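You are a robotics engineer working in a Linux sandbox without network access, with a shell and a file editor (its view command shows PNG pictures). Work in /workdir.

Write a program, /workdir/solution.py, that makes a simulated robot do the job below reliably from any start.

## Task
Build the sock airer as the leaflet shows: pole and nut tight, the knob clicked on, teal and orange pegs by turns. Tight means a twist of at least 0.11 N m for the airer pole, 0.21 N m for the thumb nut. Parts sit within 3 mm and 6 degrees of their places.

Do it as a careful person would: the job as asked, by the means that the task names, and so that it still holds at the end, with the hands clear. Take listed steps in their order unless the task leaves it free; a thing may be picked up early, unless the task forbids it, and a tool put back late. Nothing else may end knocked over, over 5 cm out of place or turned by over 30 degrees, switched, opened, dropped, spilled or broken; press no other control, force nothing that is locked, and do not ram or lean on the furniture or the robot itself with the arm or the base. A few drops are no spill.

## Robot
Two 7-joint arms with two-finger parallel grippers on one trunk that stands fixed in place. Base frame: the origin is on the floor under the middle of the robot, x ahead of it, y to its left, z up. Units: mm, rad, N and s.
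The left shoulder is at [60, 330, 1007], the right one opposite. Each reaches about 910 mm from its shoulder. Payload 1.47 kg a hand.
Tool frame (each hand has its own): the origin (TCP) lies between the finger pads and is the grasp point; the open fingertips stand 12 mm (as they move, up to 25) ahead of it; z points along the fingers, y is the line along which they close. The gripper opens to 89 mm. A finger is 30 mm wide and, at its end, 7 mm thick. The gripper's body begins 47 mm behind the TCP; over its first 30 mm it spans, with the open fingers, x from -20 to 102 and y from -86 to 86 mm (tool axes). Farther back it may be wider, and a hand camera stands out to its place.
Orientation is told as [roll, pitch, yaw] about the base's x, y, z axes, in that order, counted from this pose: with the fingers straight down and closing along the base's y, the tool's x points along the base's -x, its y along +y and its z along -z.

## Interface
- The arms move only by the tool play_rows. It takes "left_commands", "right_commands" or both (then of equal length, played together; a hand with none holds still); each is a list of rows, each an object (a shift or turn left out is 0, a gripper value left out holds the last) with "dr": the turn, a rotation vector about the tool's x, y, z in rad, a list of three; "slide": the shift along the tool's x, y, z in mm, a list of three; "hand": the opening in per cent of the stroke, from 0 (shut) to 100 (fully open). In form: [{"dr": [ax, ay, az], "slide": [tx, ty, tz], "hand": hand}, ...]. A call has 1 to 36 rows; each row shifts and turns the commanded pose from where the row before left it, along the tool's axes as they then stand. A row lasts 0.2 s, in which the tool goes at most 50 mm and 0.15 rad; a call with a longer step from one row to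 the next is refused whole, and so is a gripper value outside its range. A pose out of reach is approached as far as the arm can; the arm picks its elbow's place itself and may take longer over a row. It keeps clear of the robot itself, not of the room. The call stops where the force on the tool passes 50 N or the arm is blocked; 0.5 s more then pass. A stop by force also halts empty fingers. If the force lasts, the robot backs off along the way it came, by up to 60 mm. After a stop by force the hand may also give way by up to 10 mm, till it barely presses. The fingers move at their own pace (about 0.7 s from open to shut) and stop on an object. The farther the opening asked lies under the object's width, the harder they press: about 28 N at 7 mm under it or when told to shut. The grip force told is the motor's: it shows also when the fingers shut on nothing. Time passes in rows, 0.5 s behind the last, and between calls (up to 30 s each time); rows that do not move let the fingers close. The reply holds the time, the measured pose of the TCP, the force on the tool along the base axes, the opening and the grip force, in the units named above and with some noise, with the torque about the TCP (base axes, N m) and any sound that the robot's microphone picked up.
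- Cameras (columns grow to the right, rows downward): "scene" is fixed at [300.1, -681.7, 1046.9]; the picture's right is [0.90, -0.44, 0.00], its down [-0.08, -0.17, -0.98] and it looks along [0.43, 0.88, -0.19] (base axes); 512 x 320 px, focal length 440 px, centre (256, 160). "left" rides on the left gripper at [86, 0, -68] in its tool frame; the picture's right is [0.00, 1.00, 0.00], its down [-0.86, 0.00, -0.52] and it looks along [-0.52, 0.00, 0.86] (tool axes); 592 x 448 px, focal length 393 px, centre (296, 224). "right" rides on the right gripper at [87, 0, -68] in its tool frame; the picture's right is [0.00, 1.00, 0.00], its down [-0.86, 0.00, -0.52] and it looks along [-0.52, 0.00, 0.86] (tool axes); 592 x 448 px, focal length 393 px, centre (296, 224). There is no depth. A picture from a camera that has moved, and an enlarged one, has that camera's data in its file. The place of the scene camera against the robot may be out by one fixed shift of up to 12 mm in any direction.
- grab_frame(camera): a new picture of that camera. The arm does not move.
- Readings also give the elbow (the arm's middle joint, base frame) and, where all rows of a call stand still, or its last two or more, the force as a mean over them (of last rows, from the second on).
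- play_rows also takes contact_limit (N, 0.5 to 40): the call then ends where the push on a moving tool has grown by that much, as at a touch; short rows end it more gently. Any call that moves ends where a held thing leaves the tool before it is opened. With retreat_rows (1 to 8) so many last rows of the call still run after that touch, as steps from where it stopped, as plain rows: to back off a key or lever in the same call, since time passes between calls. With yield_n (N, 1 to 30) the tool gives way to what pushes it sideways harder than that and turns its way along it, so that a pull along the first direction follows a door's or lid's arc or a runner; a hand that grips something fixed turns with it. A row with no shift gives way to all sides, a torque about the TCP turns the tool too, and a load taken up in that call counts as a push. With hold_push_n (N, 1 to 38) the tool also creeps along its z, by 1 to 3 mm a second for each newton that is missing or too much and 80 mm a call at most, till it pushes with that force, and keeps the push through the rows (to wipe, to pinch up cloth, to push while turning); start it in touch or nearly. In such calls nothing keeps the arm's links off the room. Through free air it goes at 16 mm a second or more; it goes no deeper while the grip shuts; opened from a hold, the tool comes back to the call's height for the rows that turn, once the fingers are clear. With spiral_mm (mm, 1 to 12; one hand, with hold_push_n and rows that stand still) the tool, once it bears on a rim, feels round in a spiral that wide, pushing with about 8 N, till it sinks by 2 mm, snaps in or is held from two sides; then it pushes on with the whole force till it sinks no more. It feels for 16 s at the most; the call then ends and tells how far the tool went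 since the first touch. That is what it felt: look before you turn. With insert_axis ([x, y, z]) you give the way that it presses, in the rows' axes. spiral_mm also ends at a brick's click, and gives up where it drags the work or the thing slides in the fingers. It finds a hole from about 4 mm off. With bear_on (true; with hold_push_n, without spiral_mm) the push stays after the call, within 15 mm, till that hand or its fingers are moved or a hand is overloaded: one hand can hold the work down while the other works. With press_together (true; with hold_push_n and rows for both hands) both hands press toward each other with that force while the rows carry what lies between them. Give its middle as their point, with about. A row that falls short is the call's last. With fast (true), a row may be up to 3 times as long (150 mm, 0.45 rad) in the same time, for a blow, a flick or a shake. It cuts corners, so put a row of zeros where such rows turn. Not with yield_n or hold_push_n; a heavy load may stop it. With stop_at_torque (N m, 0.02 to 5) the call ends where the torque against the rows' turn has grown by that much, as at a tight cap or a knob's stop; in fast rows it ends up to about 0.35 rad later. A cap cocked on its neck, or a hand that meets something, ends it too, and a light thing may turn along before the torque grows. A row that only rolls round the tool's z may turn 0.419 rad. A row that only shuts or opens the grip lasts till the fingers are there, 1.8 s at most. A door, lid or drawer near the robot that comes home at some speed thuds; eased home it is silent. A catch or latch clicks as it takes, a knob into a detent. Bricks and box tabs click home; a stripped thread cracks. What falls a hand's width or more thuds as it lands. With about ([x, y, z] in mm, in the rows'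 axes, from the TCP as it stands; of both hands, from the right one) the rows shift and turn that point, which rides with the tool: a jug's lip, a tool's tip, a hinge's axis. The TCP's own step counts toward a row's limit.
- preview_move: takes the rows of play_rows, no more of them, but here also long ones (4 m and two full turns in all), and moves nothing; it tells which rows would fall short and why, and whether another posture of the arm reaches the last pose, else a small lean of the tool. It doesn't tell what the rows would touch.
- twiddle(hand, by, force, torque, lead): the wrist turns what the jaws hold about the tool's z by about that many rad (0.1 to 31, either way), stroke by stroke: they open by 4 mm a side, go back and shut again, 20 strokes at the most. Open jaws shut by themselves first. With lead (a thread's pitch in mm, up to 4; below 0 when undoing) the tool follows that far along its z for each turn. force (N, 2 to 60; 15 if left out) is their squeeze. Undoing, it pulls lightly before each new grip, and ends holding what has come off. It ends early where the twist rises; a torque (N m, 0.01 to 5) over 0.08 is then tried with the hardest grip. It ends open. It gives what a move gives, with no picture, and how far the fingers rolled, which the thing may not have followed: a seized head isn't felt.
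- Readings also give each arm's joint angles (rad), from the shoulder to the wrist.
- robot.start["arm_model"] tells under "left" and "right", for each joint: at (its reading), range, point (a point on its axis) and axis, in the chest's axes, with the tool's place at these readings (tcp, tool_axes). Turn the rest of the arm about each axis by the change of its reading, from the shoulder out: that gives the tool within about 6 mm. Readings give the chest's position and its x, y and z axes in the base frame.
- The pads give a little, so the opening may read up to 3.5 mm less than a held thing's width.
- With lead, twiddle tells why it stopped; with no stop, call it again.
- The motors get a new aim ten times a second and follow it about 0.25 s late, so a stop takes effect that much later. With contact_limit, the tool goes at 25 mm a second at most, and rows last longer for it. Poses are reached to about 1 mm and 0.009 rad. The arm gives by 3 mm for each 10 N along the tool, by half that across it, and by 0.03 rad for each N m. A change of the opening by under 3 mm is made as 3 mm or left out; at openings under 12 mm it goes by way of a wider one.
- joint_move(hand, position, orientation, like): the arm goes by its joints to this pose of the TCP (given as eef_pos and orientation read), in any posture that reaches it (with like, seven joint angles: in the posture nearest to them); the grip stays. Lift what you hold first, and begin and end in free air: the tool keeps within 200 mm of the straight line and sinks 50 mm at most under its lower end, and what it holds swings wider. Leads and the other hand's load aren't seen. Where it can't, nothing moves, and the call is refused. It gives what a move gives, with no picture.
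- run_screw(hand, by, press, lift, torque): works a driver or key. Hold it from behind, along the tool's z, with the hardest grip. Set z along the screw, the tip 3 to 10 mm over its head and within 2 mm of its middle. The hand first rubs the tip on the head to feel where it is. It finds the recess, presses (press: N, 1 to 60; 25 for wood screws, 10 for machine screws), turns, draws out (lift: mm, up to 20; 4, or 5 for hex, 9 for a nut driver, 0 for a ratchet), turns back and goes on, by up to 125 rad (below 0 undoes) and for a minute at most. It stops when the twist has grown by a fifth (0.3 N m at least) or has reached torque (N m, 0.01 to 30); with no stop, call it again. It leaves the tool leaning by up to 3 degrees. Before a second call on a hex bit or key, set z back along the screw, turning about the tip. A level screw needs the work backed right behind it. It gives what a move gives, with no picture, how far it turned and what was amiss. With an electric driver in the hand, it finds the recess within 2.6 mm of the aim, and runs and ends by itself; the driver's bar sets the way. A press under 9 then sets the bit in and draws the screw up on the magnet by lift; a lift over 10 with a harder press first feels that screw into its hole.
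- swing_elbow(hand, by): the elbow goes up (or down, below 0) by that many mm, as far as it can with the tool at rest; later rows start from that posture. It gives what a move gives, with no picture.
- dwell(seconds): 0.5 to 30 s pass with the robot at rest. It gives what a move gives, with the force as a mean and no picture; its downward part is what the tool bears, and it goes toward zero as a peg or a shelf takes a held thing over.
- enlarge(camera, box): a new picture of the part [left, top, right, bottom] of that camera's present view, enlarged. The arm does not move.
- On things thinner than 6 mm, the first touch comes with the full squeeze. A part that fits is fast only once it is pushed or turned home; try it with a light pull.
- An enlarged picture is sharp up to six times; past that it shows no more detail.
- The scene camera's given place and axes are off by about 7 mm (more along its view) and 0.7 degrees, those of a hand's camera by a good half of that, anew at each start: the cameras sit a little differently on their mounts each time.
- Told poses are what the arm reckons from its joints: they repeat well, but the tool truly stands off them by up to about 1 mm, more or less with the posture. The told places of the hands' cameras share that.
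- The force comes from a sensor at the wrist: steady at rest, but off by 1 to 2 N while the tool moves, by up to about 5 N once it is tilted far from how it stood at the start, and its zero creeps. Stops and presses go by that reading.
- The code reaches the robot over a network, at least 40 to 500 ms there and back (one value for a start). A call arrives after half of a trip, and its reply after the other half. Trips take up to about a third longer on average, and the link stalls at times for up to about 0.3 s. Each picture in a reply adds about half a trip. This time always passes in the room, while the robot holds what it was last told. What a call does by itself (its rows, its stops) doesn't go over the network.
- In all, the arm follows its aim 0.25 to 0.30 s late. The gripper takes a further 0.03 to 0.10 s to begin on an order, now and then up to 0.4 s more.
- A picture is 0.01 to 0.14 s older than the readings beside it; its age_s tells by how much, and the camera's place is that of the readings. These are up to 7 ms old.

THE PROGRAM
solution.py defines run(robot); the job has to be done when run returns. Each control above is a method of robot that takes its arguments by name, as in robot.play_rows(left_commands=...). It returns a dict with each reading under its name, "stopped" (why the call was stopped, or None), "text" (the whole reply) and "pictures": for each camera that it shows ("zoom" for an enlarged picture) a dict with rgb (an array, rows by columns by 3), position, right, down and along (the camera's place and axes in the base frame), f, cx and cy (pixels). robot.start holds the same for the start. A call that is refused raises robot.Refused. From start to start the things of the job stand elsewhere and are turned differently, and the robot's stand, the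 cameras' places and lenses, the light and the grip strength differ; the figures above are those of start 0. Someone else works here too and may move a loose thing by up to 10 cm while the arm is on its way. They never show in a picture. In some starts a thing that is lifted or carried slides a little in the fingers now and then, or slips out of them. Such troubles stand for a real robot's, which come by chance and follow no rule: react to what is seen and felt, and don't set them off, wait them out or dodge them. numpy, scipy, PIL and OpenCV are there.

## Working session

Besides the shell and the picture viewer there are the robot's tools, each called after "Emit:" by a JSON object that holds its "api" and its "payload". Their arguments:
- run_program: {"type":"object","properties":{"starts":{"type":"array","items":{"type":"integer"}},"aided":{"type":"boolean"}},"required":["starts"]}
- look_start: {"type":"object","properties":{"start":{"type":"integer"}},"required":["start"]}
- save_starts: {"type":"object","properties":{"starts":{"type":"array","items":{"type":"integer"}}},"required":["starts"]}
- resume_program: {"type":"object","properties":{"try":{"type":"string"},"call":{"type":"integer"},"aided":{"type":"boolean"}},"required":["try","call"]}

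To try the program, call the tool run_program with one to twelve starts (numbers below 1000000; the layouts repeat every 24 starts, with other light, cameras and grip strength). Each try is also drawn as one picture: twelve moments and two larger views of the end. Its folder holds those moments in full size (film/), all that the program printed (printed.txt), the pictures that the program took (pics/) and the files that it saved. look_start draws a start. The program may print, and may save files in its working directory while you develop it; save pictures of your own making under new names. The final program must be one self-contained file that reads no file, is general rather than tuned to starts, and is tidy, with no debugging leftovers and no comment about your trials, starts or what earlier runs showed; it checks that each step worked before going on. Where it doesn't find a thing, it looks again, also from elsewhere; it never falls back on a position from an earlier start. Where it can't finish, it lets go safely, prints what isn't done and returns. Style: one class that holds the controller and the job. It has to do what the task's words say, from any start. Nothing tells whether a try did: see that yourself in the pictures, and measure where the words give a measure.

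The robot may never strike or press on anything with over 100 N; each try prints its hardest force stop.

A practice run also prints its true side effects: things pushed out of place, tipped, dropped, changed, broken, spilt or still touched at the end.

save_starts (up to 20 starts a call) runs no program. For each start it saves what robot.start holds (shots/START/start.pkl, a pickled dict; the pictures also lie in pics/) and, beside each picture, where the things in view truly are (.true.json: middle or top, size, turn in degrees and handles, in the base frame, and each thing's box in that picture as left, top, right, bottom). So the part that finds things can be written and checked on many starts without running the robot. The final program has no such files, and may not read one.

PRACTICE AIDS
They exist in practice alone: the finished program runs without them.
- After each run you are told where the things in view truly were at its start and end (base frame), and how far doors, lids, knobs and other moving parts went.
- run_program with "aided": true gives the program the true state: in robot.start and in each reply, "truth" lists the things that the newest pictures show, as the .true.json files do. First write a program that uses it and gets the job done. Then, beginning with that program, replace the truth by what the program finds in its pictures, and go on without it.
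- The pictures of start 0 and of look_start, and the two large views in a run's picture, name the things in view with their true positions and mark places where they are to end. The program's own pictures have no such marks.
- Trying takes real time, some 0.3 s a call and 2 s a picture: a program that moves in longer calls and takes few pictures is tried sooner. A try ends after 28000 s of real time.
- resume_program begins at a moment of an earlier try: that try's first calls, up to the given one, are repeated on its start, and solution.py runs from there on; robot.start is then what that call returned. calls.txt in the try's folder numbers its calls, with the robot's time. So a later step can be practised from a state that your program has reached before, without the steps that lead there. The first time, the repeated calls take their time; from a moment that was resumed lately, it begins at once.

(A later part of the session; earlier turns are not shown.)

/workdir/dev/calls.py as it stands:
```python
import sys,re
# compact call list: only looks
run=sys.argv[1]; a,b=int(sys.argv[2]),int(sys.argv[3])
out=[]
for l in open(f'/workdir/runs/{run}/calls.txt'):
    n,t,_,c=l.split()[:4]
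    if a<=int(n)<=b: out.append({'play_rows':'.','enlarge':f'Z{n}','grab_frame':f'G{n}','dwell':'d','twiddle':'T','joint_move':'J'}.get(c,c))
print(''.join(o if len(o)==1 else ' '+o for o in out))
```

Emit:
{"api": "run_program", "payload": {"starts": [326,327,328,329,330,331,332,333,334,335,338,345]}}

```text
start 326: the program ran to its end; ended at 1439 s after 481 calls; force stops 0; side effects: none; picture: runs/053_start326/film.png
truly, at the start (base frame, mm): airer foot middle [727.0, 210.0, 756.0], turned -92.0 degrees; bearing bush middle [839.0, -75.0, 753.0], turned -65.0 degrees; airer hub middle [697.0, 60.0, 752.0], turned -77.0 degrees; airer arm middle [541.0, 406.0, 762.0], turned -89.0 degrees; dolly peg middle [685.0, -135.0, 781.0], turned -120.0 degrees; airer arm middle [583.0, 406.0, 762.0], turned -89.0 degrees; dolly peg middle [665.0, -170.0, 781.0], turned -120.0 degrees; airer arm middle [625.0, 407.0, 762.0], turned -89.0 degrees; dolly peg middle [645.0, -205.0, 781.0], turned -120.0 degrees; airer arm middle [667.0, 407.0, 762.0], turned -89.0 degrees; dolly peg middle [719.0, -155.0, 781.0], turned -120.0 degrees; airer arm middle [709.0, 408.0, 762.0], turned -89.0 degrees; dolly peg middle [699.0, -190.0, 781.0], turned -120.0 degrees; airer arm middle [751.0, 408.0, 762.0], turned -89.0 degrees; dolly peg middle [679.0, -225.0, 781.0], turned -120.0 degrees; clamp disc middle [812.0, -16.0, 753.0], turned -65.0 degrees
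truly, at the end (base frame, mm): airer foot middle [660.0, 189.0, 756.0], turned -94.0 degrees; airer hub middle [660.0, 189.0, 885.0], turned -44.0 degrees; airer arm middle [728.0, 209.0, 894.0], turned 17.0 degrees; dolly peg middle [634.0, 78.0, 889.0], turned -120.0 degrees; airer arm middle [609.0, 237.0, 894.0], turned 137.0 degrees; dolly peg middle [743.0, 109.0, 889.0], turned -106.0 degrees; airer arm middle [677.0, 257.0, 894.0], turned 76.0 degrees; dolly peg middle [770.0, 222.0, 889.0], turned -86.0 degrees; airer arm middle [645.0, 121.0, 894.0], turned -103.0 degrees; dolly peg middle [551.0, 157.0, 889.0], turned -102.0 degrees; airer arm middle [712.0, 140.0, 894.0], turned -44.0 degrees; dolly peg middle [577.0, 267.0, 888.0], turned -74.0 degrees; airer arm middle [593.0, 169.0, 894.0], turned -164.0 degrees; dolly peg middle [687.0, 300.0, 889.0], turned -106.0 degrees; clamp disc middle [660.0, 189.0, 914.0], turned -63.0 degrees; thumb nut middle [660.0, 189.0, 926.0], turned -160.0 degrees
Setback while trying to screw on the nut: the fingers missed the nut.
The sock airer is built.

start 327: the program ran to its end; ended at 1554 s after 570 calls; force stops 0; side effects: none; picture: runs/053_start327/film.png
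truly, at the start (base frame, mm): airer foot middle [744.0, 175.0, 756.0], turned -73.0 degrees; bearing bush middle [794.0, -44.0, 753.0], turned -78.0 degrees; airer hub middle [649.0, 30.0, 752.0], turned -102.0 degrees; airer arm middle [576.0, 514.0, 762.0], turned -97.0 degrees; dolly peg middle [645.0, -141.0, 781.0], turned -99.0 degrees; airer arm middle [618.0, 509.0, 762.0], turned -97.0 degrees; dolly peg middle [639.0, -181.0, 781.0], turned -99.0 degrees; airer arm middle [659.0, 504.0, 762.0], turned -97.0 degrees; dolly peg middle [632.0, -220.0, 781.0], turned -99.0 degrees; airer arm middle [701.0, 499.0, 762.0], turned -97.0 degrees; dolly peg middle [685.0, -148.0, 781.0], turned -99.0 degrees; airer arm middle [743.0, 494.0, 762.0], turned -97.0 degrees; dolly peg middle [678.0, -187.0, 781.0], turned -99.0 degrees; airer arm middle [784.0, 488.0, 762.0], turned -97.0 degrees; dolly peg middle [672.0, -226.0, 781.0], turned -99.0 degrees; clamp disc middle [781.0, 20.0, 753.0], turned -78.0 degrees
truly, at the end (base frame, mm): airer foot middle [660.0, 190.0, 756.0], turned -73.0 degrees; bearing bush middle [660.0, 189.0, 868.0], turned -58.0 degrees; airer hub middle [660.0, 190.0, 885.0], turned -103.0 degrees; airer arm middle [609.0, 239.0, 895.0], turned 136.0 degrees; dolly peg middle [577.0, 269.0, 890.0], turned -59.0 degrees; airer arm middle [727.0, 210.0, 894.0], turned 16.0 degrees; dolly peg middle [687.0, 301.0, 892.0], turned -26.0 degrees; airer arm middle [677.0, 258.0, 896.0], turned 76.0 degrees; dolly peg middle [634.0, 78.0, 889.0], turned -54.0 degrees; airer arm middle [644.0, 121.0, 894.0], turned -104.0 degrees; dolly peg middle [744.0, 110.0, 889.0], turned -98.0 degrees; airer arm middle [593.0, 170.0, 894.0], turned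 -163.0 degrees; dolly peg middle [770.0, 223.0, 890.0], turned -60.0 degrees; airer arm middle [711.0, 141.0, 894.0], turned -44.0 degrees; dolly peg middle [549.0, 157.0, 889.0], turned -47.0 degrees; clamp disc middle [661.0, 190.0, 914.0], turned -91.0 degrees
Setback while trying to fit the bush: the fingers missed the bush.
Setback while trying to fit the disc: the disc slipped out of the fingers.
The sock airer is built.

start 328: the program ran to its end; ended at 1453 s after 521 calls; force stops 0; side effects: none; picture: runs/053_start328/film.png
truly, at the start (base frame, mm): airer foot middle [716.0, 181.0, 756.0], turned -95.0 degrees; bearing bush middle [843.0, -65.0, 753.0], turned -93.0 degrees; airer hub middle [634.0, 24.0, 752.0], turned -101.0 degrees; airer arm middle [555.0, 412.0, 762.0], turned -107.0 degrees; dolly peg middle [638.0, -91.0, 781.0], turned -91.0 degrees; airer arm middle [595.0, 400.0, 762.0], turned -107.0 degrees; dolly peg middle [638.0, -131.0, 781.0], turned -91.0 degrees; airer arm middle [635.0, 387.0, 762.0], turned -107.0 degrees; dolly peg middle [637.0, -171.0, 781.0], turned -91.0 degrees; airer arm middle [675.0, 374.0, 762.0], turned -107.0 degrees; dolly peg middle [678.0, -91.0, 781.0], turned -91.0 degrees; airer arm middle [715.0, 362.0, 762.0], turned -107.0 degrees; dolly peg middle [678.0, -131.0, 781.0], turned -91.0 degrees; airer arm middle [755.0, 349.0, 762.0], turned -107.0 degrees; dolly peg middle [677.0, -171.0, 781.0], turned -91.0 degrees; clamp disc middle [846.0, 0.0, 753.0], turned -93.0 degrees
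truly, at the end (base frame, mm): airer foot middle [663.0, 178.0, 756.0], turned -96.0 degrees; airer hub middle [663.0, 178.0, 885.0], turned -103.0 degrees; airer arm middle [611.0, 226.0, 894.0], turned 137.0 degrees; dolly peg middle [772.0, 212.0, 890.0], turned -107.0 degrees; airer arm middle [714.0, 130.0, 894.0], turned -43.0 degrees; dolly peg middle [747.0, 99.0, 889.0], turned -45.0 degrees; airer arm middle [730.0, 198.0, 894.0], turned 17.0 degrees; dolly peg middle [637.0, 65.0, 889.0], turned -57.0 degrees; airer arm middle [595.0, 158.0, 894.0], turned -163.0 degrees; dolly peg middle [689.0, 290.0, 889.0], turned -103.0 degrees; airer arm middle [646.0, 109.0, 894.0], turned -103.0 degrees; dolly peg middle [579.0, 256.0, 889.0], turned -62.0 degrees; airer arm middle [679.0, 246.0, 894.0], turned 77.0 degrees; dolly peg middle [553.0, 145.0, 889.0], turned -44.0 degrees; clamp disc middle [662.0, 178.0, 914.0], turned -102.0 degrees; airer pole middle [663.0, 178.0, 851.0], turned -66.0 degrees
Setback while trying to fit the arms: the arm slipped out of the fingers.
The sock airer is built.

start 329: the program ran to its end; ended at 1344 s after 455 calls; force stops 0; side effects: none; picture: runs/053_start329/film.png
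truly, at the start (base frame, mm): airer foot middle [687.0, 214.0, 756.0], turned -114.0 degrees; bearing bush middle [817.0, -126.0, 753.0], turned -85.0 degrees; airer hub middle [671.0, 23.0, 752.0], turned -79.0 degrees; airer arm middle [576.0, 559.0, 762.0], turned -118.0 degrees; dolly peg middle [664.0, -104.0, 781.0], turned -64.0 degrees; airer arm middle [613.0, 540.0, 762.0], turned -118.0 degrees; dolly peg middle [682.0, -140.0, 781.0], turned -64.0 degrees; airer arm middle [650.0, 520.0, 762.0], turned -118.0 degrees; dolly peg middle [699.0, -176.0, 781.0], turned -64.0 degrees; airer arm middle [687.0, 501.0, 762.0], turned -118.0 degrees; dolly peg middle [700.0, -87.0, 781.0], turned -64.0 degrees; airer arm middle [725.0, 481.0, 762.0], turned -118.0 degrees; dolly peg middle [718.0, -123.0, 781.0], turned -64.0 degrees; airer arm middle [762.0, 462.0, 762.0], turned -118.0 degrees; dolly peg middle [735.0, -159.0, 781.0], turned -64.0 degrees; clamp disc middle [812.0, -61.0, 753.0], turned -85.0 degrees
truly, at the end (base frame, mm): airer foot middle [661.0, 190.0, 756.0], turned -117.0 degrees; bearing bush middle [661.0, 190.0, 868.0], turned -86.0 degrees; airer hub middle [662.0, 189.0, 885.0], turned -43.0 degrees; airer arm middle [729.0, 210.0, 894.0], turned 17.0 degrees; dolly peg middle [635.0, 77.0, 889.0], turned -35.0 degrees; airer arm middle [594.0, 170.0, 894.0], turned -164.0 degrees; dolly peg middle [746.0, 110.0, 889.0], turned -36.0 degrees; airer arm middle [611.0, 238.0, 894.0], turned 136.0 degrees; dolly peg middle [772.0, 223.0, 889.0], turned -17.0 degrees; airer arm middle [713.0, 141.0, 894.0], turned -43.0 degrees; dolly peg middle [551.0, 157.0, 889.0], turned -14.0 degrees; airer arm middle [678.0, 258.0, 894.0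], turned 77.0 degrees; dolly peg middle [579.0, 268.0, 888.0], turned -26.0 degrees; airer arm middle [645.0, 121.0, 894.0], turned -103.0 degrees; dolly peg middle [688.0, 301.0, 889.0], turned -30.0 degrees; clamp disc middle [661.0, 189.0, 914.0], turned -64.0 degrees
The sock airer is built.

start 330: the program ran to its end; ended at 1479 s after 487 calls; force stops 0; side effects: none; picture: runs/053_start330/film.png
truly, at the start (base frame, mm): airer foot middle [735.0, 196.0, 756.0], turned -101.0 degrees; bearing bush middle [838.0, -17.0, 753.0], turned -54.0 degrees; airer hub middle [667.0, -46.0, 752.0], turned -64.0 degrees; airer arm middle [531.0, 455.0, 762.0], turned -100.0 degrees; dolly peg middle [665.0, -134.0, 781.0], turned -89.0 degrees; airer arm middle [572.0, 448.0, 762.0], turned -100.0 degrees; dolly peg middle [665.0, -174.0, 781.0], turned -89.0 degrees; airer arm middle [614.0, 441.0, 762.0], turned -100.0 degrees; dolly peg middle [666.0, -214.0, 781.0], turned -89.0 degrees; airer arm middle [655.0, 434.0, 762.0], turned -100.0 degrees; dolly peg middle [705.0, -134.0, 781.0], turned -89.0 degrees; airer arm middle [696.0, 426.0, 762.0], turned -100.0 degrees; dolly peg middle [705.0, -174.0, 781.0], turned -89.0 degrees; airer arm middle [738.0, 419.0, 762.0], turned -100.0 degrees; dolly peg middle [706.0, -214.0, 781.0], turned -89.0 degrees; clamp disc middle [800.0, 35.0, 753.0], turned -54.0 degrees
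truly, at the end (base frame, mm): airer foot middle [660.0, 190.0, 756.0], turned -103.0 degrees; airer hub middle [659.0, 190.0, 885.0], turned -45.0 degrees; airer arm middle [727.0, 209.0, 894.0], turned 16.0 degrees; dolly peg middle [769.0, 220.0, 889.0], turned -85.0 degrees; airer arm middle [592.0, 171.0, 895.0], turned -165.0 degrees; dolly peg middle [740.0, 107.0, 889.0], turned -50.0 degrees; airer arm middle [610.0, 239.0, 894.0], turned 135.0 degrees; dolly peg middle [630.0, 78.0, 889.0], turned -54.0 degrees; airer arm middle [709.0, 139.0, 894.0], turned -45.0 degrees; dolly peg middle [687.0, 301.0, 890.0], turned -81.0 degrees; airer arm middle [641.0, 122.0, 894.0], turned -105.0 degrees; dolly peg middle [578.0, 270.0, 888.0], turned -45.0 degrees; airer arm middle [677.0, 258.0, 895.0], turned 76.0 degrees; dolly peg middle [549.0, 160.0, 890.0], turned -80.0 degrees; clamp disc middle [660.0, 190.0, 914.0], turned -90.0 degrees; airer pole middle [660.0, 190.0, 851.0], turned -31.0 degrees
The sock airer is built.

start 331: the program ran to its end; ended at 1345 s after 476 calls; force stops 0; side effects: none; picture: runs/053_start331/film.png
truly, at the start (base frame, mm): airer foot middle [719.0, 216.0, 756.0], turned -108.0 degrees; bearing bush middle [839.0, -104.0, 753.0], turned -55.0 degrees; airer hub middle [597.0, 68.0, 752.0], turned -100.0 degrees; airer arm middle [581.0, 414.0, 762.0], turned -74.0 degrees; dolly peg middle [672.0, -141.0, 781.0], turned -102.0 degrees; airer arm middle [622.0, 426.0, 762.0], turned -74.0 degrees; dolly peg middle [664.0, -180.0, 781.0], turned -102.0 degrees; airer arm middle [662.0, 437.0, 762.0], turned -74.0 degrees; dolly peg middle [655.0, -219.0, 781.0], turned -102.0 degrees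; airer arm middle [703.0, 448.0, 762.0], turned -74.0 degrees; dolly peg middle [711.0, -149.0, 781.0], turned -102.0 degrees; airer arm middle [743.0, 460.0, 762.0], turned -74.0 degrees; dolly peg middle [703.0, -188.0, 781.0], turned -102.0 degrees; airer arm middle [784.0, 471.0, 762.0], turned -74.0 degrees; dolly peg middle [695.0, -228.0, 781.0], turned -102.0 degrees; clamp disc middle [802.0, -51.0, 753.0], turned -55.0 degrees
truly, at the end (base frame, mm): airer foot middle [660.0, 192.0, 756.0], turned -112.0 degrees; airer hub middle [661.0, 192.0, 885.0], turned -102.0 degrees; airer arm middle [713.0, 144.0, 894.0], turned -42.0 degrees; dolly peg middle [637.0, 79.0, 889.0], turned -118.0 degrees; airer arm middle [609.0, 239.0, 894.0], turned 138.0 degrees; dolly peg middle [747.0, 115.0, 889.0], turned -104.0 degrees; airer arm middle [646.0, 123.0, 894.0], turned -102.0 degrees; dolly peg middle [770.0, 227.0, 889.0], turned -84.0 degrees; airer arm middle [675.0, 260.0, 894.0], turned 78.0 degrees; dolly peg middle [552.0, 156.0, 889.0], turned -103.0 degrees; airer arm middle [594.0, 170.0, 894.0], turned -162.0 degrees; dolly peg middle [576.0, 269.0, 888.0], turned -57.0 degrees; airer arm middle [728.0, 213.0, 894.0], turned 18.0 degrees; dolly peg middle [684.0, 304.0, 890.0], turned -46.0 degrees; clamp disc middle [660.0, 192.0, 914.0], turned -62.0 degrees; airer pole middle [660.0, 192.0, 851.0], turned -27.0 degrees
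Setback while trying to fit the hub: the fingers missed the hub.
The sock airer is built.

start 332: the program ran to its end; ended at 1433 s after 488 calls; force stops 0; side effects: none; picture: runs/053_start332/film.png
truly, at the start (base frame, mm): airer foot middle [740.0, 206.0, 756.0], turned -119.0 degrees; bearing bush middle [803.0, -27.0, 753.0], turned -70.0 degrees; airer hub middle [685.0, 22.0, 752.0], turned -95.0 degrees; airer arm middle [593.0, 393.0, 762.0], turned -74.0 degrees; dolly peg middle [628.0, -92.0, 781.0], turned -71.0 degrees; airer arm middle [633.0, 404.0, 762.0], turned -74.0 degrees; dolly peg middle [641.0, -130.0, 781.0], turned -71.0 degrees; airer arm middle [674.0, 415.0, 762.0], turned -74.0 degrees; dolly peg middle [654.0, -167.0, 781.0], turned -71.0 degrees; airer arm middle [714.0, 427.0, 762.0], turned -74.0 degrees; dolly peg middle [666.0, -79.0, 781.0], turned -71.0 degrees; airer arm middle [754.0, 438.0, 762.0], turned -74.0 degrees; dolly peg middle [679.0, -116.0, 781.0], turned -71.0 degrees; airer arm middle [795.0, 449.0, 762.0], turned -74.0 degrees; dolly peg middle [692.0, -154.0, 781.0], turned -71.0 degrees; clamp disc middle [782.0, 34.0, 753.0], turned -70.0 degrees
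truly, at the end (base frame, mm): airer foot middle [661.0, 200.0, 756.0], turned -120.0 degrees; bearing bush middle [661.0, 200.0, 868.0], turned -92.0 degrees; airer hub middle [661.0, 199.0, 885.0], turned -104.0 degrees; airer arm middle [712.0, 150.0, 894.0], turned -44.0 degrees; dolly peg middle [634.0, 87.0, 889.0], turned -38.0 degrees; airer arm middle [611.0, 248.0, 894.0], turned 136.0 degrees; dolly peg middle [744.0, 119.0, 889.0], turned -6.0 degrees; airer arm middle [645.0, 131.0, 894.0], turned -103.0 degrees; dolly peg middle [580.0, 279.0, 888.0], turned -27.0 degrees; airer arm middle [678.0, 267.0, 895.0], turned 76.0 degrees; dolly peg middle [551.0, 170.0, 890.0], turned -14.0 degrees; airer arm middle [594.0, 181.0, 895.0], turned -165.0 degrees; dolly peg middle [772.0, 231.0, 889.0], turned -10.0 degrees; airer arm middle [729.0, 219.0, 894.0], turned 16.0 degrees; dolly peg middle [689.0, 310.0, 890.0], turned -60.0 degrees; clamp disc middle [661.0, 199.0, 914.0], turned -91.0 degrees
Setback while trying to screw on the nut: the fingers missed the nut.
The sock airer is built.

start 333: the program ran to its end; ended at 1485 s after 511 calls; force stops 0; side effects: none; picture: runs/053_start333/film.png
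truly, at the start (base frame, mm): airer foot middle [692.0, 192.0, 756.0], turned -60.0 degrees; bearing bush middle [806.0, -111.0, 753.0], turned -74.0 degrees; airer hub middle [631.0, 28.0, 752.0], turned -117.0 degrees; airer arm middle [594.0, 473.0, 762.0], turned -99.0 degrees; dolly peg middle [652.0, -124.0, 781.0], turned -101.0 degrees; airer arm middle [635.0, 466.0, 762.0], turned -99.0 degrees; dolly peg middle [644.0, -163.0, 781.0], turned -101.0 degrees; airer arm middle [677.0, 460.0, 762.0], turned -99.0 degrees; dolly peg middle [637.0, -203.0, 781.0], turned -101.0 degrees; airer arm middle [718.0, 454.0, 762.0], turned -99.0 degrees; dolly peg middle [691.0, -132.0, 781.0], turned -101.0 degrees; airer arm middle [760.0, 447.0, 762.0], turned -99.0 degrees; dolly peg middle [684.0, -171.0, 781.0], turned -101.0 degrees; airer arm middle [801.0, 441.0, 762.0], turned -99.0 degrees; dolly peg middle [676.0, -210.0, 781.0], turned -101.0 degrees; clamp disc middle [788.0, -49.0, 753.0], turned -74.0 degrees
truly, at the end (base frame, mm): airer foot middle [660.0, 190.0, 756.0], turned -60.0 degrees; airer hub middle [661.0, 190.0, 885.0], turned -102.0 degrees; airer arm middle [609.0, 237.0, 894.0], turned 138.0 degrees; dolly peg middle [636.0, 77.0, 889.0], turned -112.0 degrees; airer arm middle [728.0, 212.0, 895.0], turned 18.0 degrees; dolly peg middle [746.0, 113.0, 889.0], turned -104.0 degrees; airer arm middle [676.0, 258.0, 894.0], turned 78.0 degrees; dolly peg middle [770.0, 226.0, 891.0], turned -83.0 degrees; airer arm middle [646.0, 121.0, 894.0], turned -102.0 degrees; dolly peg middle [552.0, 154.0, 889.0], turned -101.0 degrees; airer arm middle [594.0, 168.0, 894.0], turned -162.0 degrees; dolly peg middle [575.0, 267.0,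 889.0], turned -61.0 degrees; airer arm middle [713.0, 143.0, 894.0], turned -42.0 degrees; dolly peg middle [685.0, 302.0, 888.0], turned -27.0 degrees; clamp disc middle [660.0, 190.0, 914.0], turned -84.0 degrees; airer pole middle [660.0, 190.0, 851.0], turned -44.0 degrees
Setback while trying to fit the disc: the disc slipped out of the fingers.
The sock airer is built.

start 334: the program ran to its end; ended at 1937 s after 693 calls; force stops 0; side effects: none; picture: runs/053_start334/film.png
truly, at the start (base frame, mm): airer foot middle [709.0, 177.0, 756.0], turned -97.0 degrees; bearing bush middle [809.0, -106.0, 753.0], turned -82.0 degrees; airer hub middle [614.0, 0.0, 752.0], turned -100.0 degrees; airer arm middle [544.0, 374.0, 762.0], turned -76.0 degrees; dolly peg middle [687.0, -82.0, 781.0], turned -123.0 degrees; airer arm middle [585.0, 384.0, 762.0], turned -76.0 degrees; dolly peg middle [665.0, -115.0, 781.0], turned -123.0 degrees; airer arm middle [626.0, 394.0, 762.0], turned -76.0 degrees; dolly peg middle [643.0, -149.0, 781.0], turned -123.0 degrees; airer arm middle [667.0, 404.0, 762.0], turned -76.0 degrees; dolly peg middle [720.0, -104.0, 781.0], turned -123.0 degrees; airer arm middle [708.0, 414.0, 762.0], turned -76.0 degrees; dolly peg middle [699.0, -137.0, 781.0], turned -123.0 degrees; airer arm middle [748.0, 424.0, 762.0], turned -76.0 degrees; dolly peg middle [677.0, -171.0, 781.0], turned -123.0 degrees; clamp disc middle [800.0, -42.0, 753.0], turned -82.0 degrees
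truly, at the end (base frame, mm): airer foot middle [661.0, 189.0, 756.0], turned -97.0 degrees; airer hub middle [660.0, 188.0, 885.0], turned -101.0 degrees; airer arm middle [608.0, 234.0, 894.0], turned 139.0 degrees; dolly peg middle [769.0, 225.0, 889.0], turned -89.0 degrees; airer arm middle [646.0, 119.0, 894.0], turned -101.0 degrees; dolly peg middle [552.0, 152.0, 892.0], turned -132.0 degrees; airer arm middle [674.0, 257.0, 895.0], turned 79.0 degrees; dolly peg middle [638.0, 75.0, 889.0], turned -107.0 degrees; airer arm middle [714.0, 142.0, 894.0], turned -41.0 degrees; dolly peg middle [683.0, 300.0, 890.0], turned -92.0 degrees; airer arm middle [594.0, 166.0, 896.0], turned -161.0 degrees; dolly peg middle [575.0, 263.0, 888.0], turned -140.0 degrees; airer arm middle [727.0, 211.0, 894.0], turned 19.0 degrees; dolly peg middle [747.0, 112.0, 889.0], turned -128.0 degrees; clamp disc middle [660.0, 188.0, 914.0], turned -54.0 degrees; airer pole middle [661.0, 189.0, 851.0], turned -53.0 degrees
Setback while trying to fit the arms: the arm slipped out of the fingers.
Setback while trying to fit the pegs: the teal peg slipped out of the fingers.
The sock airer is built.

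start 335: the program ran to its end; ended at 1780 s after 574 calls; force stops 0; side effects: none; picture: runs/053_start335/film.png
truly, at the start (base frame, mm): airer foot middle [741.0, 209.0, 756.0], turned -77.0 degrees; bearing bush middle [815.0, -43.0, 753.0], turned -68.0 degrees; airer hub middle [681.0, 34.0, 752.0], turned -74.0 degrees; airer arm middle [591.0, 383.0, 762.0], turned -72.0 degrees; dolly peg middle [637.0, -91.0, 781.0], turned -86.0 degrees; airer arm middle [631.0, 396.0, 762.0], turned -72.0 degrees; dolly peg middle [640.0, -131.0, 781.0], turned -86.0 degrees; airer arm middle [671.0, 409.0, 762.0], turned -72.0 degrees; dolly peg middle [643.0, -171.0, 781.0], turned -86.0 degrees; airer arm middle [711.0, 422.0, 762.0], turned -72.0 degrees; dolly peg middle [677.0, -89.0, 781.0], turned -86.0 degrees; airer arm middle [751.0, 435.0, 762.0], turned -72.0 degrees; dolly peg middle [680.0, -128.0, 781.0], turned -86.0 degrees; airer arm middle [791.0, 448.0, 762.0], turned -72.0 degrees; dolly peg middle [682.0, -168.0, 781.0], turned -86.0 degrees; clamp disc middle [791.0, 17.0, 753.0], turned -68.0 degrees
truly, at the end (base frame, mm): airer foot middle [661.0, 199.0, 756.0], turned -80.0 degrees; airer hub middle [661.0, 199.0, 885.0], turned -43.0 degrees; airer arm middle [713.0, 150.0, 894.0], turned -43.0 degrees; dolly peg middle [636.0, 86.0, 889.0], turned -81.0 degrees; airer arm middle [610.0, 247.0, 894.0], turned 137.0 degrees; dolly peg middle [746.0, 120.0, 889.0], turned -39.0 degrees; airer arm middle [645.0, 130.0, 894.0], turned -103.0 degrees; dolly peg middle [770.0, 232.0, 889.0], turned -79.0 degrees; airer arm middle [677.0, 267.0, 894.0], turned 77.0 degrees; dolly peg middle [552.0, 164.0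, 889.0], turned -101.0 degrees; airer arm middle [594.0, 177.0, 894.0], turned -162.0 degrees; dolly peg middle [578.0, 277.0, 888.0], turned -47.0 degrees; airer arm middle [728.0, 219.0, 894.0], turned 17.0 degrees; dolly peg middle [687.0, 310.0, 890.0], turned -31.0 degrees; clamp disc middle [661.0, 199.0, 914.0], turned -80.0 degrees; airer pole middle [661.0, 199.0, 851.0], turned 97.0 degrees
Setback while trying to screw on the pole: the pole doesn't lie well in the fingers.
Setback while trying to screw on the pole: no loose pole is to be seen.
The sock airer is built.

start 338: the program ran to its end; ended at 1018 s after 401 calls; force stops 0; side effects: none; picture: runs/053_start338/film.png
truly, at the start (base frame, mm): airer foot middle [762.0, 229.0, 756.0], turned -56.0 degrees; bearing bush middle [825.0, -53.0, 753.0], turned -75.0 degrees; airer hub middle [618.0, 45.0, 752.0], turned -58.0 degrees; airer arm middle [547.0, 449.0, 762.0], turned -90.0 degrees; dolly peg middle [678.0, -131.0, 781.0], turned -80.0 degrees; airer arm middle [588.0, 449.0, 762.0], turned -90.0 degrees; dolly peg middle [685.0, -170.0, 781.0], turned -80.0 degrees; airer arm middle [630.0, 449.0, 762.0], turned -90.0 degrees; dolly peg middle [692.0, -210.0, 781.0], turned -80.0 degrees; airer arm middle [672.0, 448.0, 762.0], turned -90.0 degrees; dolly peg middle [717.0, -124.0, 781.0], turned -80.0 degrees; airer arm middle [714.0, 448.0, 762.0], turned -90.0 degrees; dolly peg middle [724.0, -163.0, 781.0], turned -80.0 degrees; airer arm middle [756.0, 448.0, 762.0], turned -90.0 degrees; dolly peg middle [731.0, -202.0, 781.0], turned -80.0 degrees; clamp disc middle [809.0, 10.0, 753.0], turned -75.0 degrees
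truly, at the end (base frame, mm): airer foot middle [659.0, 190.0, 756.0], turned -58.0 degrees; bearing bush middle [825.0, -53.0, 753.0], turned -75.0 degrees; airer hub middle [623.0, 25.0, 752.0], turned -60.0 degrees; airer arm middle [547.0, 449.0, 762.0], turned -90.0 degrees; dolly peg middle [678.0, -131.0, 781.0], turned -79.0 degrees; airer arm middle [588.0, 449.0, 762.0], turned -90.0 degrees; dolly peg middle [684.0, -169.0, 782.0], turned -82.0 degrees; airer arm middle [630.0, 449.0, 762.0], turned -90.0 degrees; dolly peg middle [692.0, -209.0, 781.0], turned -80.0 degrees; airer arm middle [672.0, 448.0, 762.0], turned -90.0 degrees; dolly peg middle [717.0, -123.0, 781.0], turned -79.0 degrees; airer arm middle [714.0, 448.0, 762.0], turned -90.0 degrees; dolly peg middle [726.0, -162.0, 782.0], turned -79.0 degrees; airer arm middle [756.0, 448.0, 762.0], turned -90.0 degrees; dolly peg middle [732.0, -202.0, 781.0], turned -79.0 degrees; clamp disc middle [809.0, 10.0, 753.0], turned -75.0 degrees
Setback while trying to place the foot: the fingers missed the foot.
Setback while trying to screw on the pole: the pole slipped out of the fingers.
Setback while trying to screw on the pole: the right hand doesn't reach its place.
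Setback while trying to screw on the pole: the airer's foot isn't where it was.
Setback while trying to screw on the pole: the airer's foot isn't where it was.
Setback while trying to screw on the pole: the airer's foot isn't where it was.
Setback while trying to screw on the pole: the airer's foot isn't where it was.
Not done: screw on the pole, fit the bush, fit the hub, fit the arms, fit the disc, screw on the nut, click on the knob, fit the pegs.

start 345: the program ran to its end; ended at 2094 s after 690 calls; force stops 0; side effects: none; picture: runs/053_start345/film.png
truly, at the start (base frame, mm): airer foot middle [715.0, 234.0, 756.0], turned -76.0 degrees; bearing bush middle [828.0, 17.0, 753.0], turned -81.0 degrees; airer hub middle [594.0, 45.0, 752.0], turned -95.0 degrees; airer arm middle [575.0, 432.0, 762.0], turned -91.0 degrees; dolly peg middle [634.0, -130.0, 781.0], turned -61.0 degrees; airer arm middle [617.0, 432.0, 762.0], turned -91.0 degrees; dolly peg middle [653.0, -165.0, 781.0], turned -61.0 degrees; airer arm middle [659.0, 431.0, 762.0], turned -91.0 degrees; dolly peg middle [672.0, -200.0, 781.0], turned -61.0 degrees; airer arm middle [701.0, 430.0, 762.0], turned -91.0 degrees; dolly peg middle [669.0, -111.0, 781.0], turned -61.0 degrees; airer arm middle [743.0, 430.0, 762.0], turned -91.0 degrees; dolly peg middle [688.0, -146.0, 781.0], turned -61.0 degrees; airer arm middle [785.0, 429.0, 762.0], turned -91.0 degrees; dolly peg middle [708.0, -181.0, 781.0], turned -61.0 degrees; clamp disc middle [818.0, 81.0, 753.0], turned -81.0 degrees
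truly, at the end (base frame, mm): airer foot middle [661.0, 200.0, 756.0], turned -80.0 degrees; bearing bush middle [661.0, 200.0, 868.0], turned -72.0 degrees; airer hub middle [661.0, 200.0, 885.0], turned -102.0 degrees; airer arm middle [594.0, 178.0, 894.0], turned -162.0 degrees; dolly peg middle [576.0, 276.0, 889.0], turned -20.0 degrees; airer arm middle [713.0, 153.0, 894.0], turned -41.0 degrees; dolly peg middle [746.0, 124.0, 889.0], turned -39.0 degrees; airer arm middle [646.0, 130.0, 894.0], turned -102.0 degrees; dolly peg middle [637.0, 87.0, 889.0], turned -43.0 degrees; airer arm middle [675.0, 268.0, 894.0], turned 78.0 degrees; dolly peg middle [684.0, 312.0, 890.0], turned -53.0 degrees; airer arm middle [609.0, 246.0, 894.0], turned 138.0 degrees; dolly peg middle [770.0, 235.0, 889.0], turned -23.0 degrees; airer arm middle [728.0, 221.0, 894.0], turned 18.0 degrees; dolly peg middle [552.0, 164.0, 889.0], turned 166.0 degrees; clamp disc middle [661.0, 200.0, 914.0], turned -125.0 degrees
Setback while trying to place the foot: the nut slipped out of the fingers.
Setback while trying to fit the pegs: the orange peg slipped out of the fingers.
The sock airer is built.
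```

```bash
cd /workdir; ls; ls runs | tail -15; ls runs/053_start338 runs/053_start338/film; ls runs/053_start338/pics | grep png | tr '\n' ' '; cat runs/053_start338/printed.txt; cmp solution.py bak9/solution.py && echo same; wc -l solution.py dev/p*.py
```

```text
bak4
bak5
bak6
bak7
bak8
bak9
dev
pics
runs
shots
solution.py
start0
052_start323
052_start324
052_start325
053_start326
053_start327
053_start328
053_start329
053_start330
053_start331
053_start332
053_start333
053_start334
053_start335
053_start338
053_start345
runs/053_start338:
calls.txt
film
film.png
pics
printed.txt
solution.py

runs/053_start338/film:
00_0s.png
01_47s.png
02_81s.png
03_124s.png
04_165s.png
05_244s.png
06_308s.png
07_429s.png
08_536s.png
09_753s.png
10_881s.png
11_1018s.png
000_left.png 000_right.png 000_scene.png 005_left.png 008_left.png 012_right.png 015_right.png 019_zoom.png 023_zoom.png 027_zoom.png 032_zoom.png 036_zoom.png 042_zoom.png 046_zoom.png 050_zoom.png 055_zoom.png 059_zoom.png 062_left.png 064_left.png 068_right.png 071_right.png 075_zoom.png 089_left.png 092_left.png 096_right.png 098_right.png 103_zoom.png 118_zoom.png 127_zoom.png 128_zoom.png 136_left.png 138_left.png 140_left.png 144_right.png 146_right.png 149_right.png 151_right.png 155_left.png 157_left.png 160_zoom.png 164_zoom.png 171_zoom.png 174_zoom.png 177_zoom.png 180_zoom.png 184_zoom.png 191_zoom.png 194_zoom.png 198_zoom.png 204_zoom.png 209_zoom.png 221_zoom.png 223_zoom.png 225_zoom.png 244_zoom.png 247_zoom.png 250_zoom.png 257_zoom.png 276_zoom.png 279_zoom.png 282_zoom.png 289_zoom.png 303_zoom.png 305_zoom.png 307_zoom.png 324_zoom.png 325_zoom.png 339_left.png 348_zoom.png 349_zoom.png 359_left.png 368_zoom.png 369_zoom.png 378_left.png 388_zoom.png 389_zoom.png 398_left.png 407_zoom.png 408_zoom.png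 435_zoom.png 438_zoom.png 441_zoom.png 448_zoom.png Setback while trying to place the foot: the fingers missed the foot.
Setback while trying to screw on the pole: the pole slipped out of the fingers.
Setback while trying to screw on the pole: the right hand doesn't reach its place.
Setback while trying to screw on the pole: the airer's foot isn't where it was.
Setback while trying to screw on the pole: the airer's foot isn't where it was.
Setback while trying to screw on the pole: the airer's foot isn't where it was.
Setback while trying to screw on the pole: the airer's foot isn't where it was.
Not done: screw on the pole, fit the bush, fit the hub, fit the arms, fit the disc, screw on the nut, click on the knob, fit the pegs.
same
  1953 solution.py
   177 dev/p1_geom.py
   468 dev/p2_vision.py
   175 dev/p2b_stray.py
   420 dev/p3_control.py
   209 dev/p4_take.py
   222 dev/p5_rescue.py
   282 dev/p6_steps.py
   144 dev/p9_dev.py
    13 dev/pics.py
  4063 total
```

View /workdir/runs/053_start338/film.png

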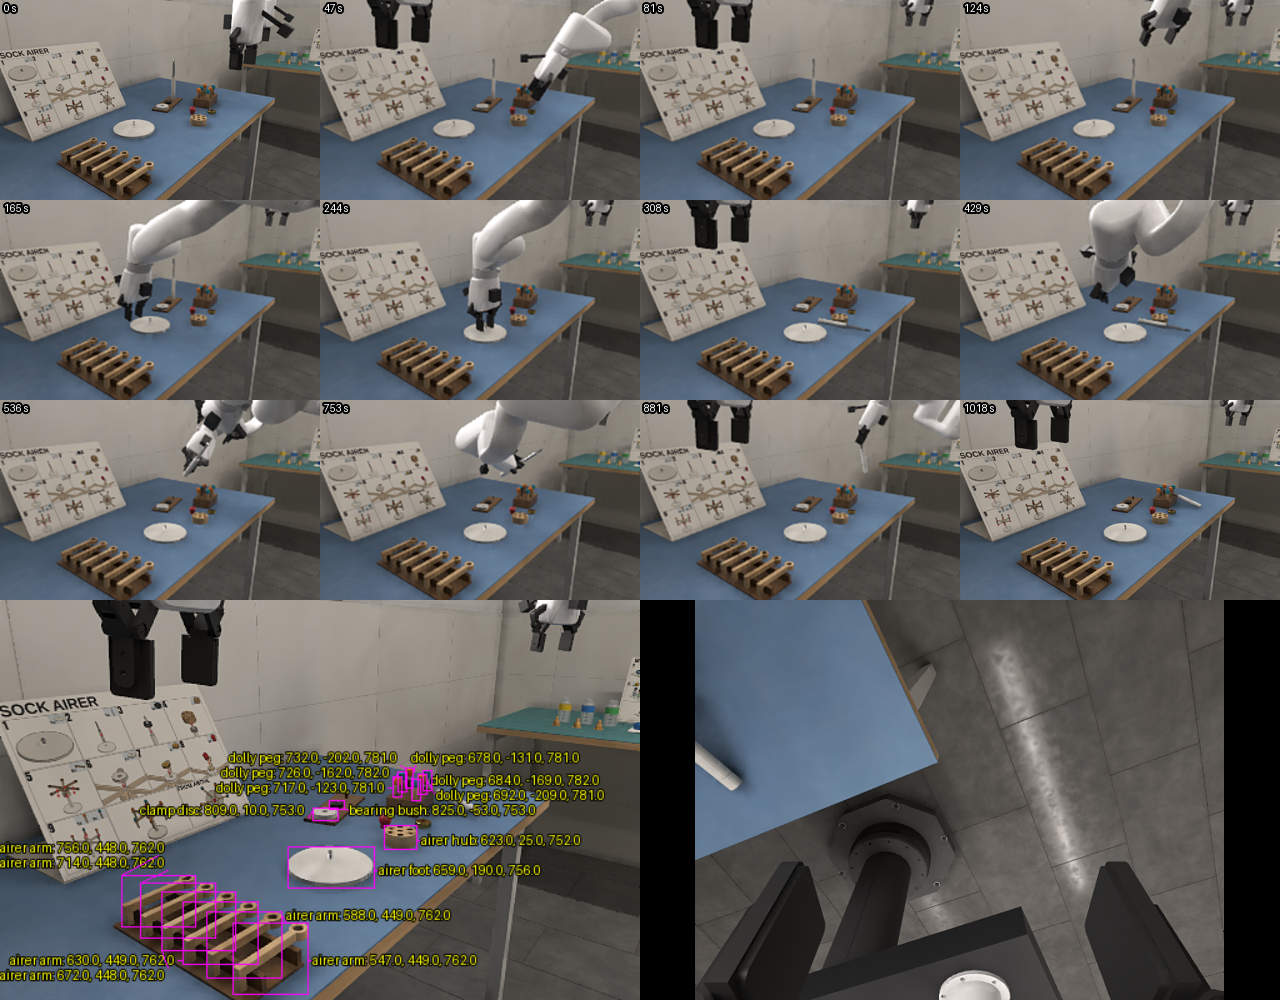

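```bash
cd /workdir; python dev/calls.py 053_start338 205 460 | cut -c1-170 | awk 'NR<=150'
```

```text
d Z206.d Z209..J.d Z215...............d Z232.d Z235.d Z238..J.d Z244............ Z257. Z259. Z261...........d Z274 Z275.......... G286....d Z292 Z293..... G299....d Z305 
```

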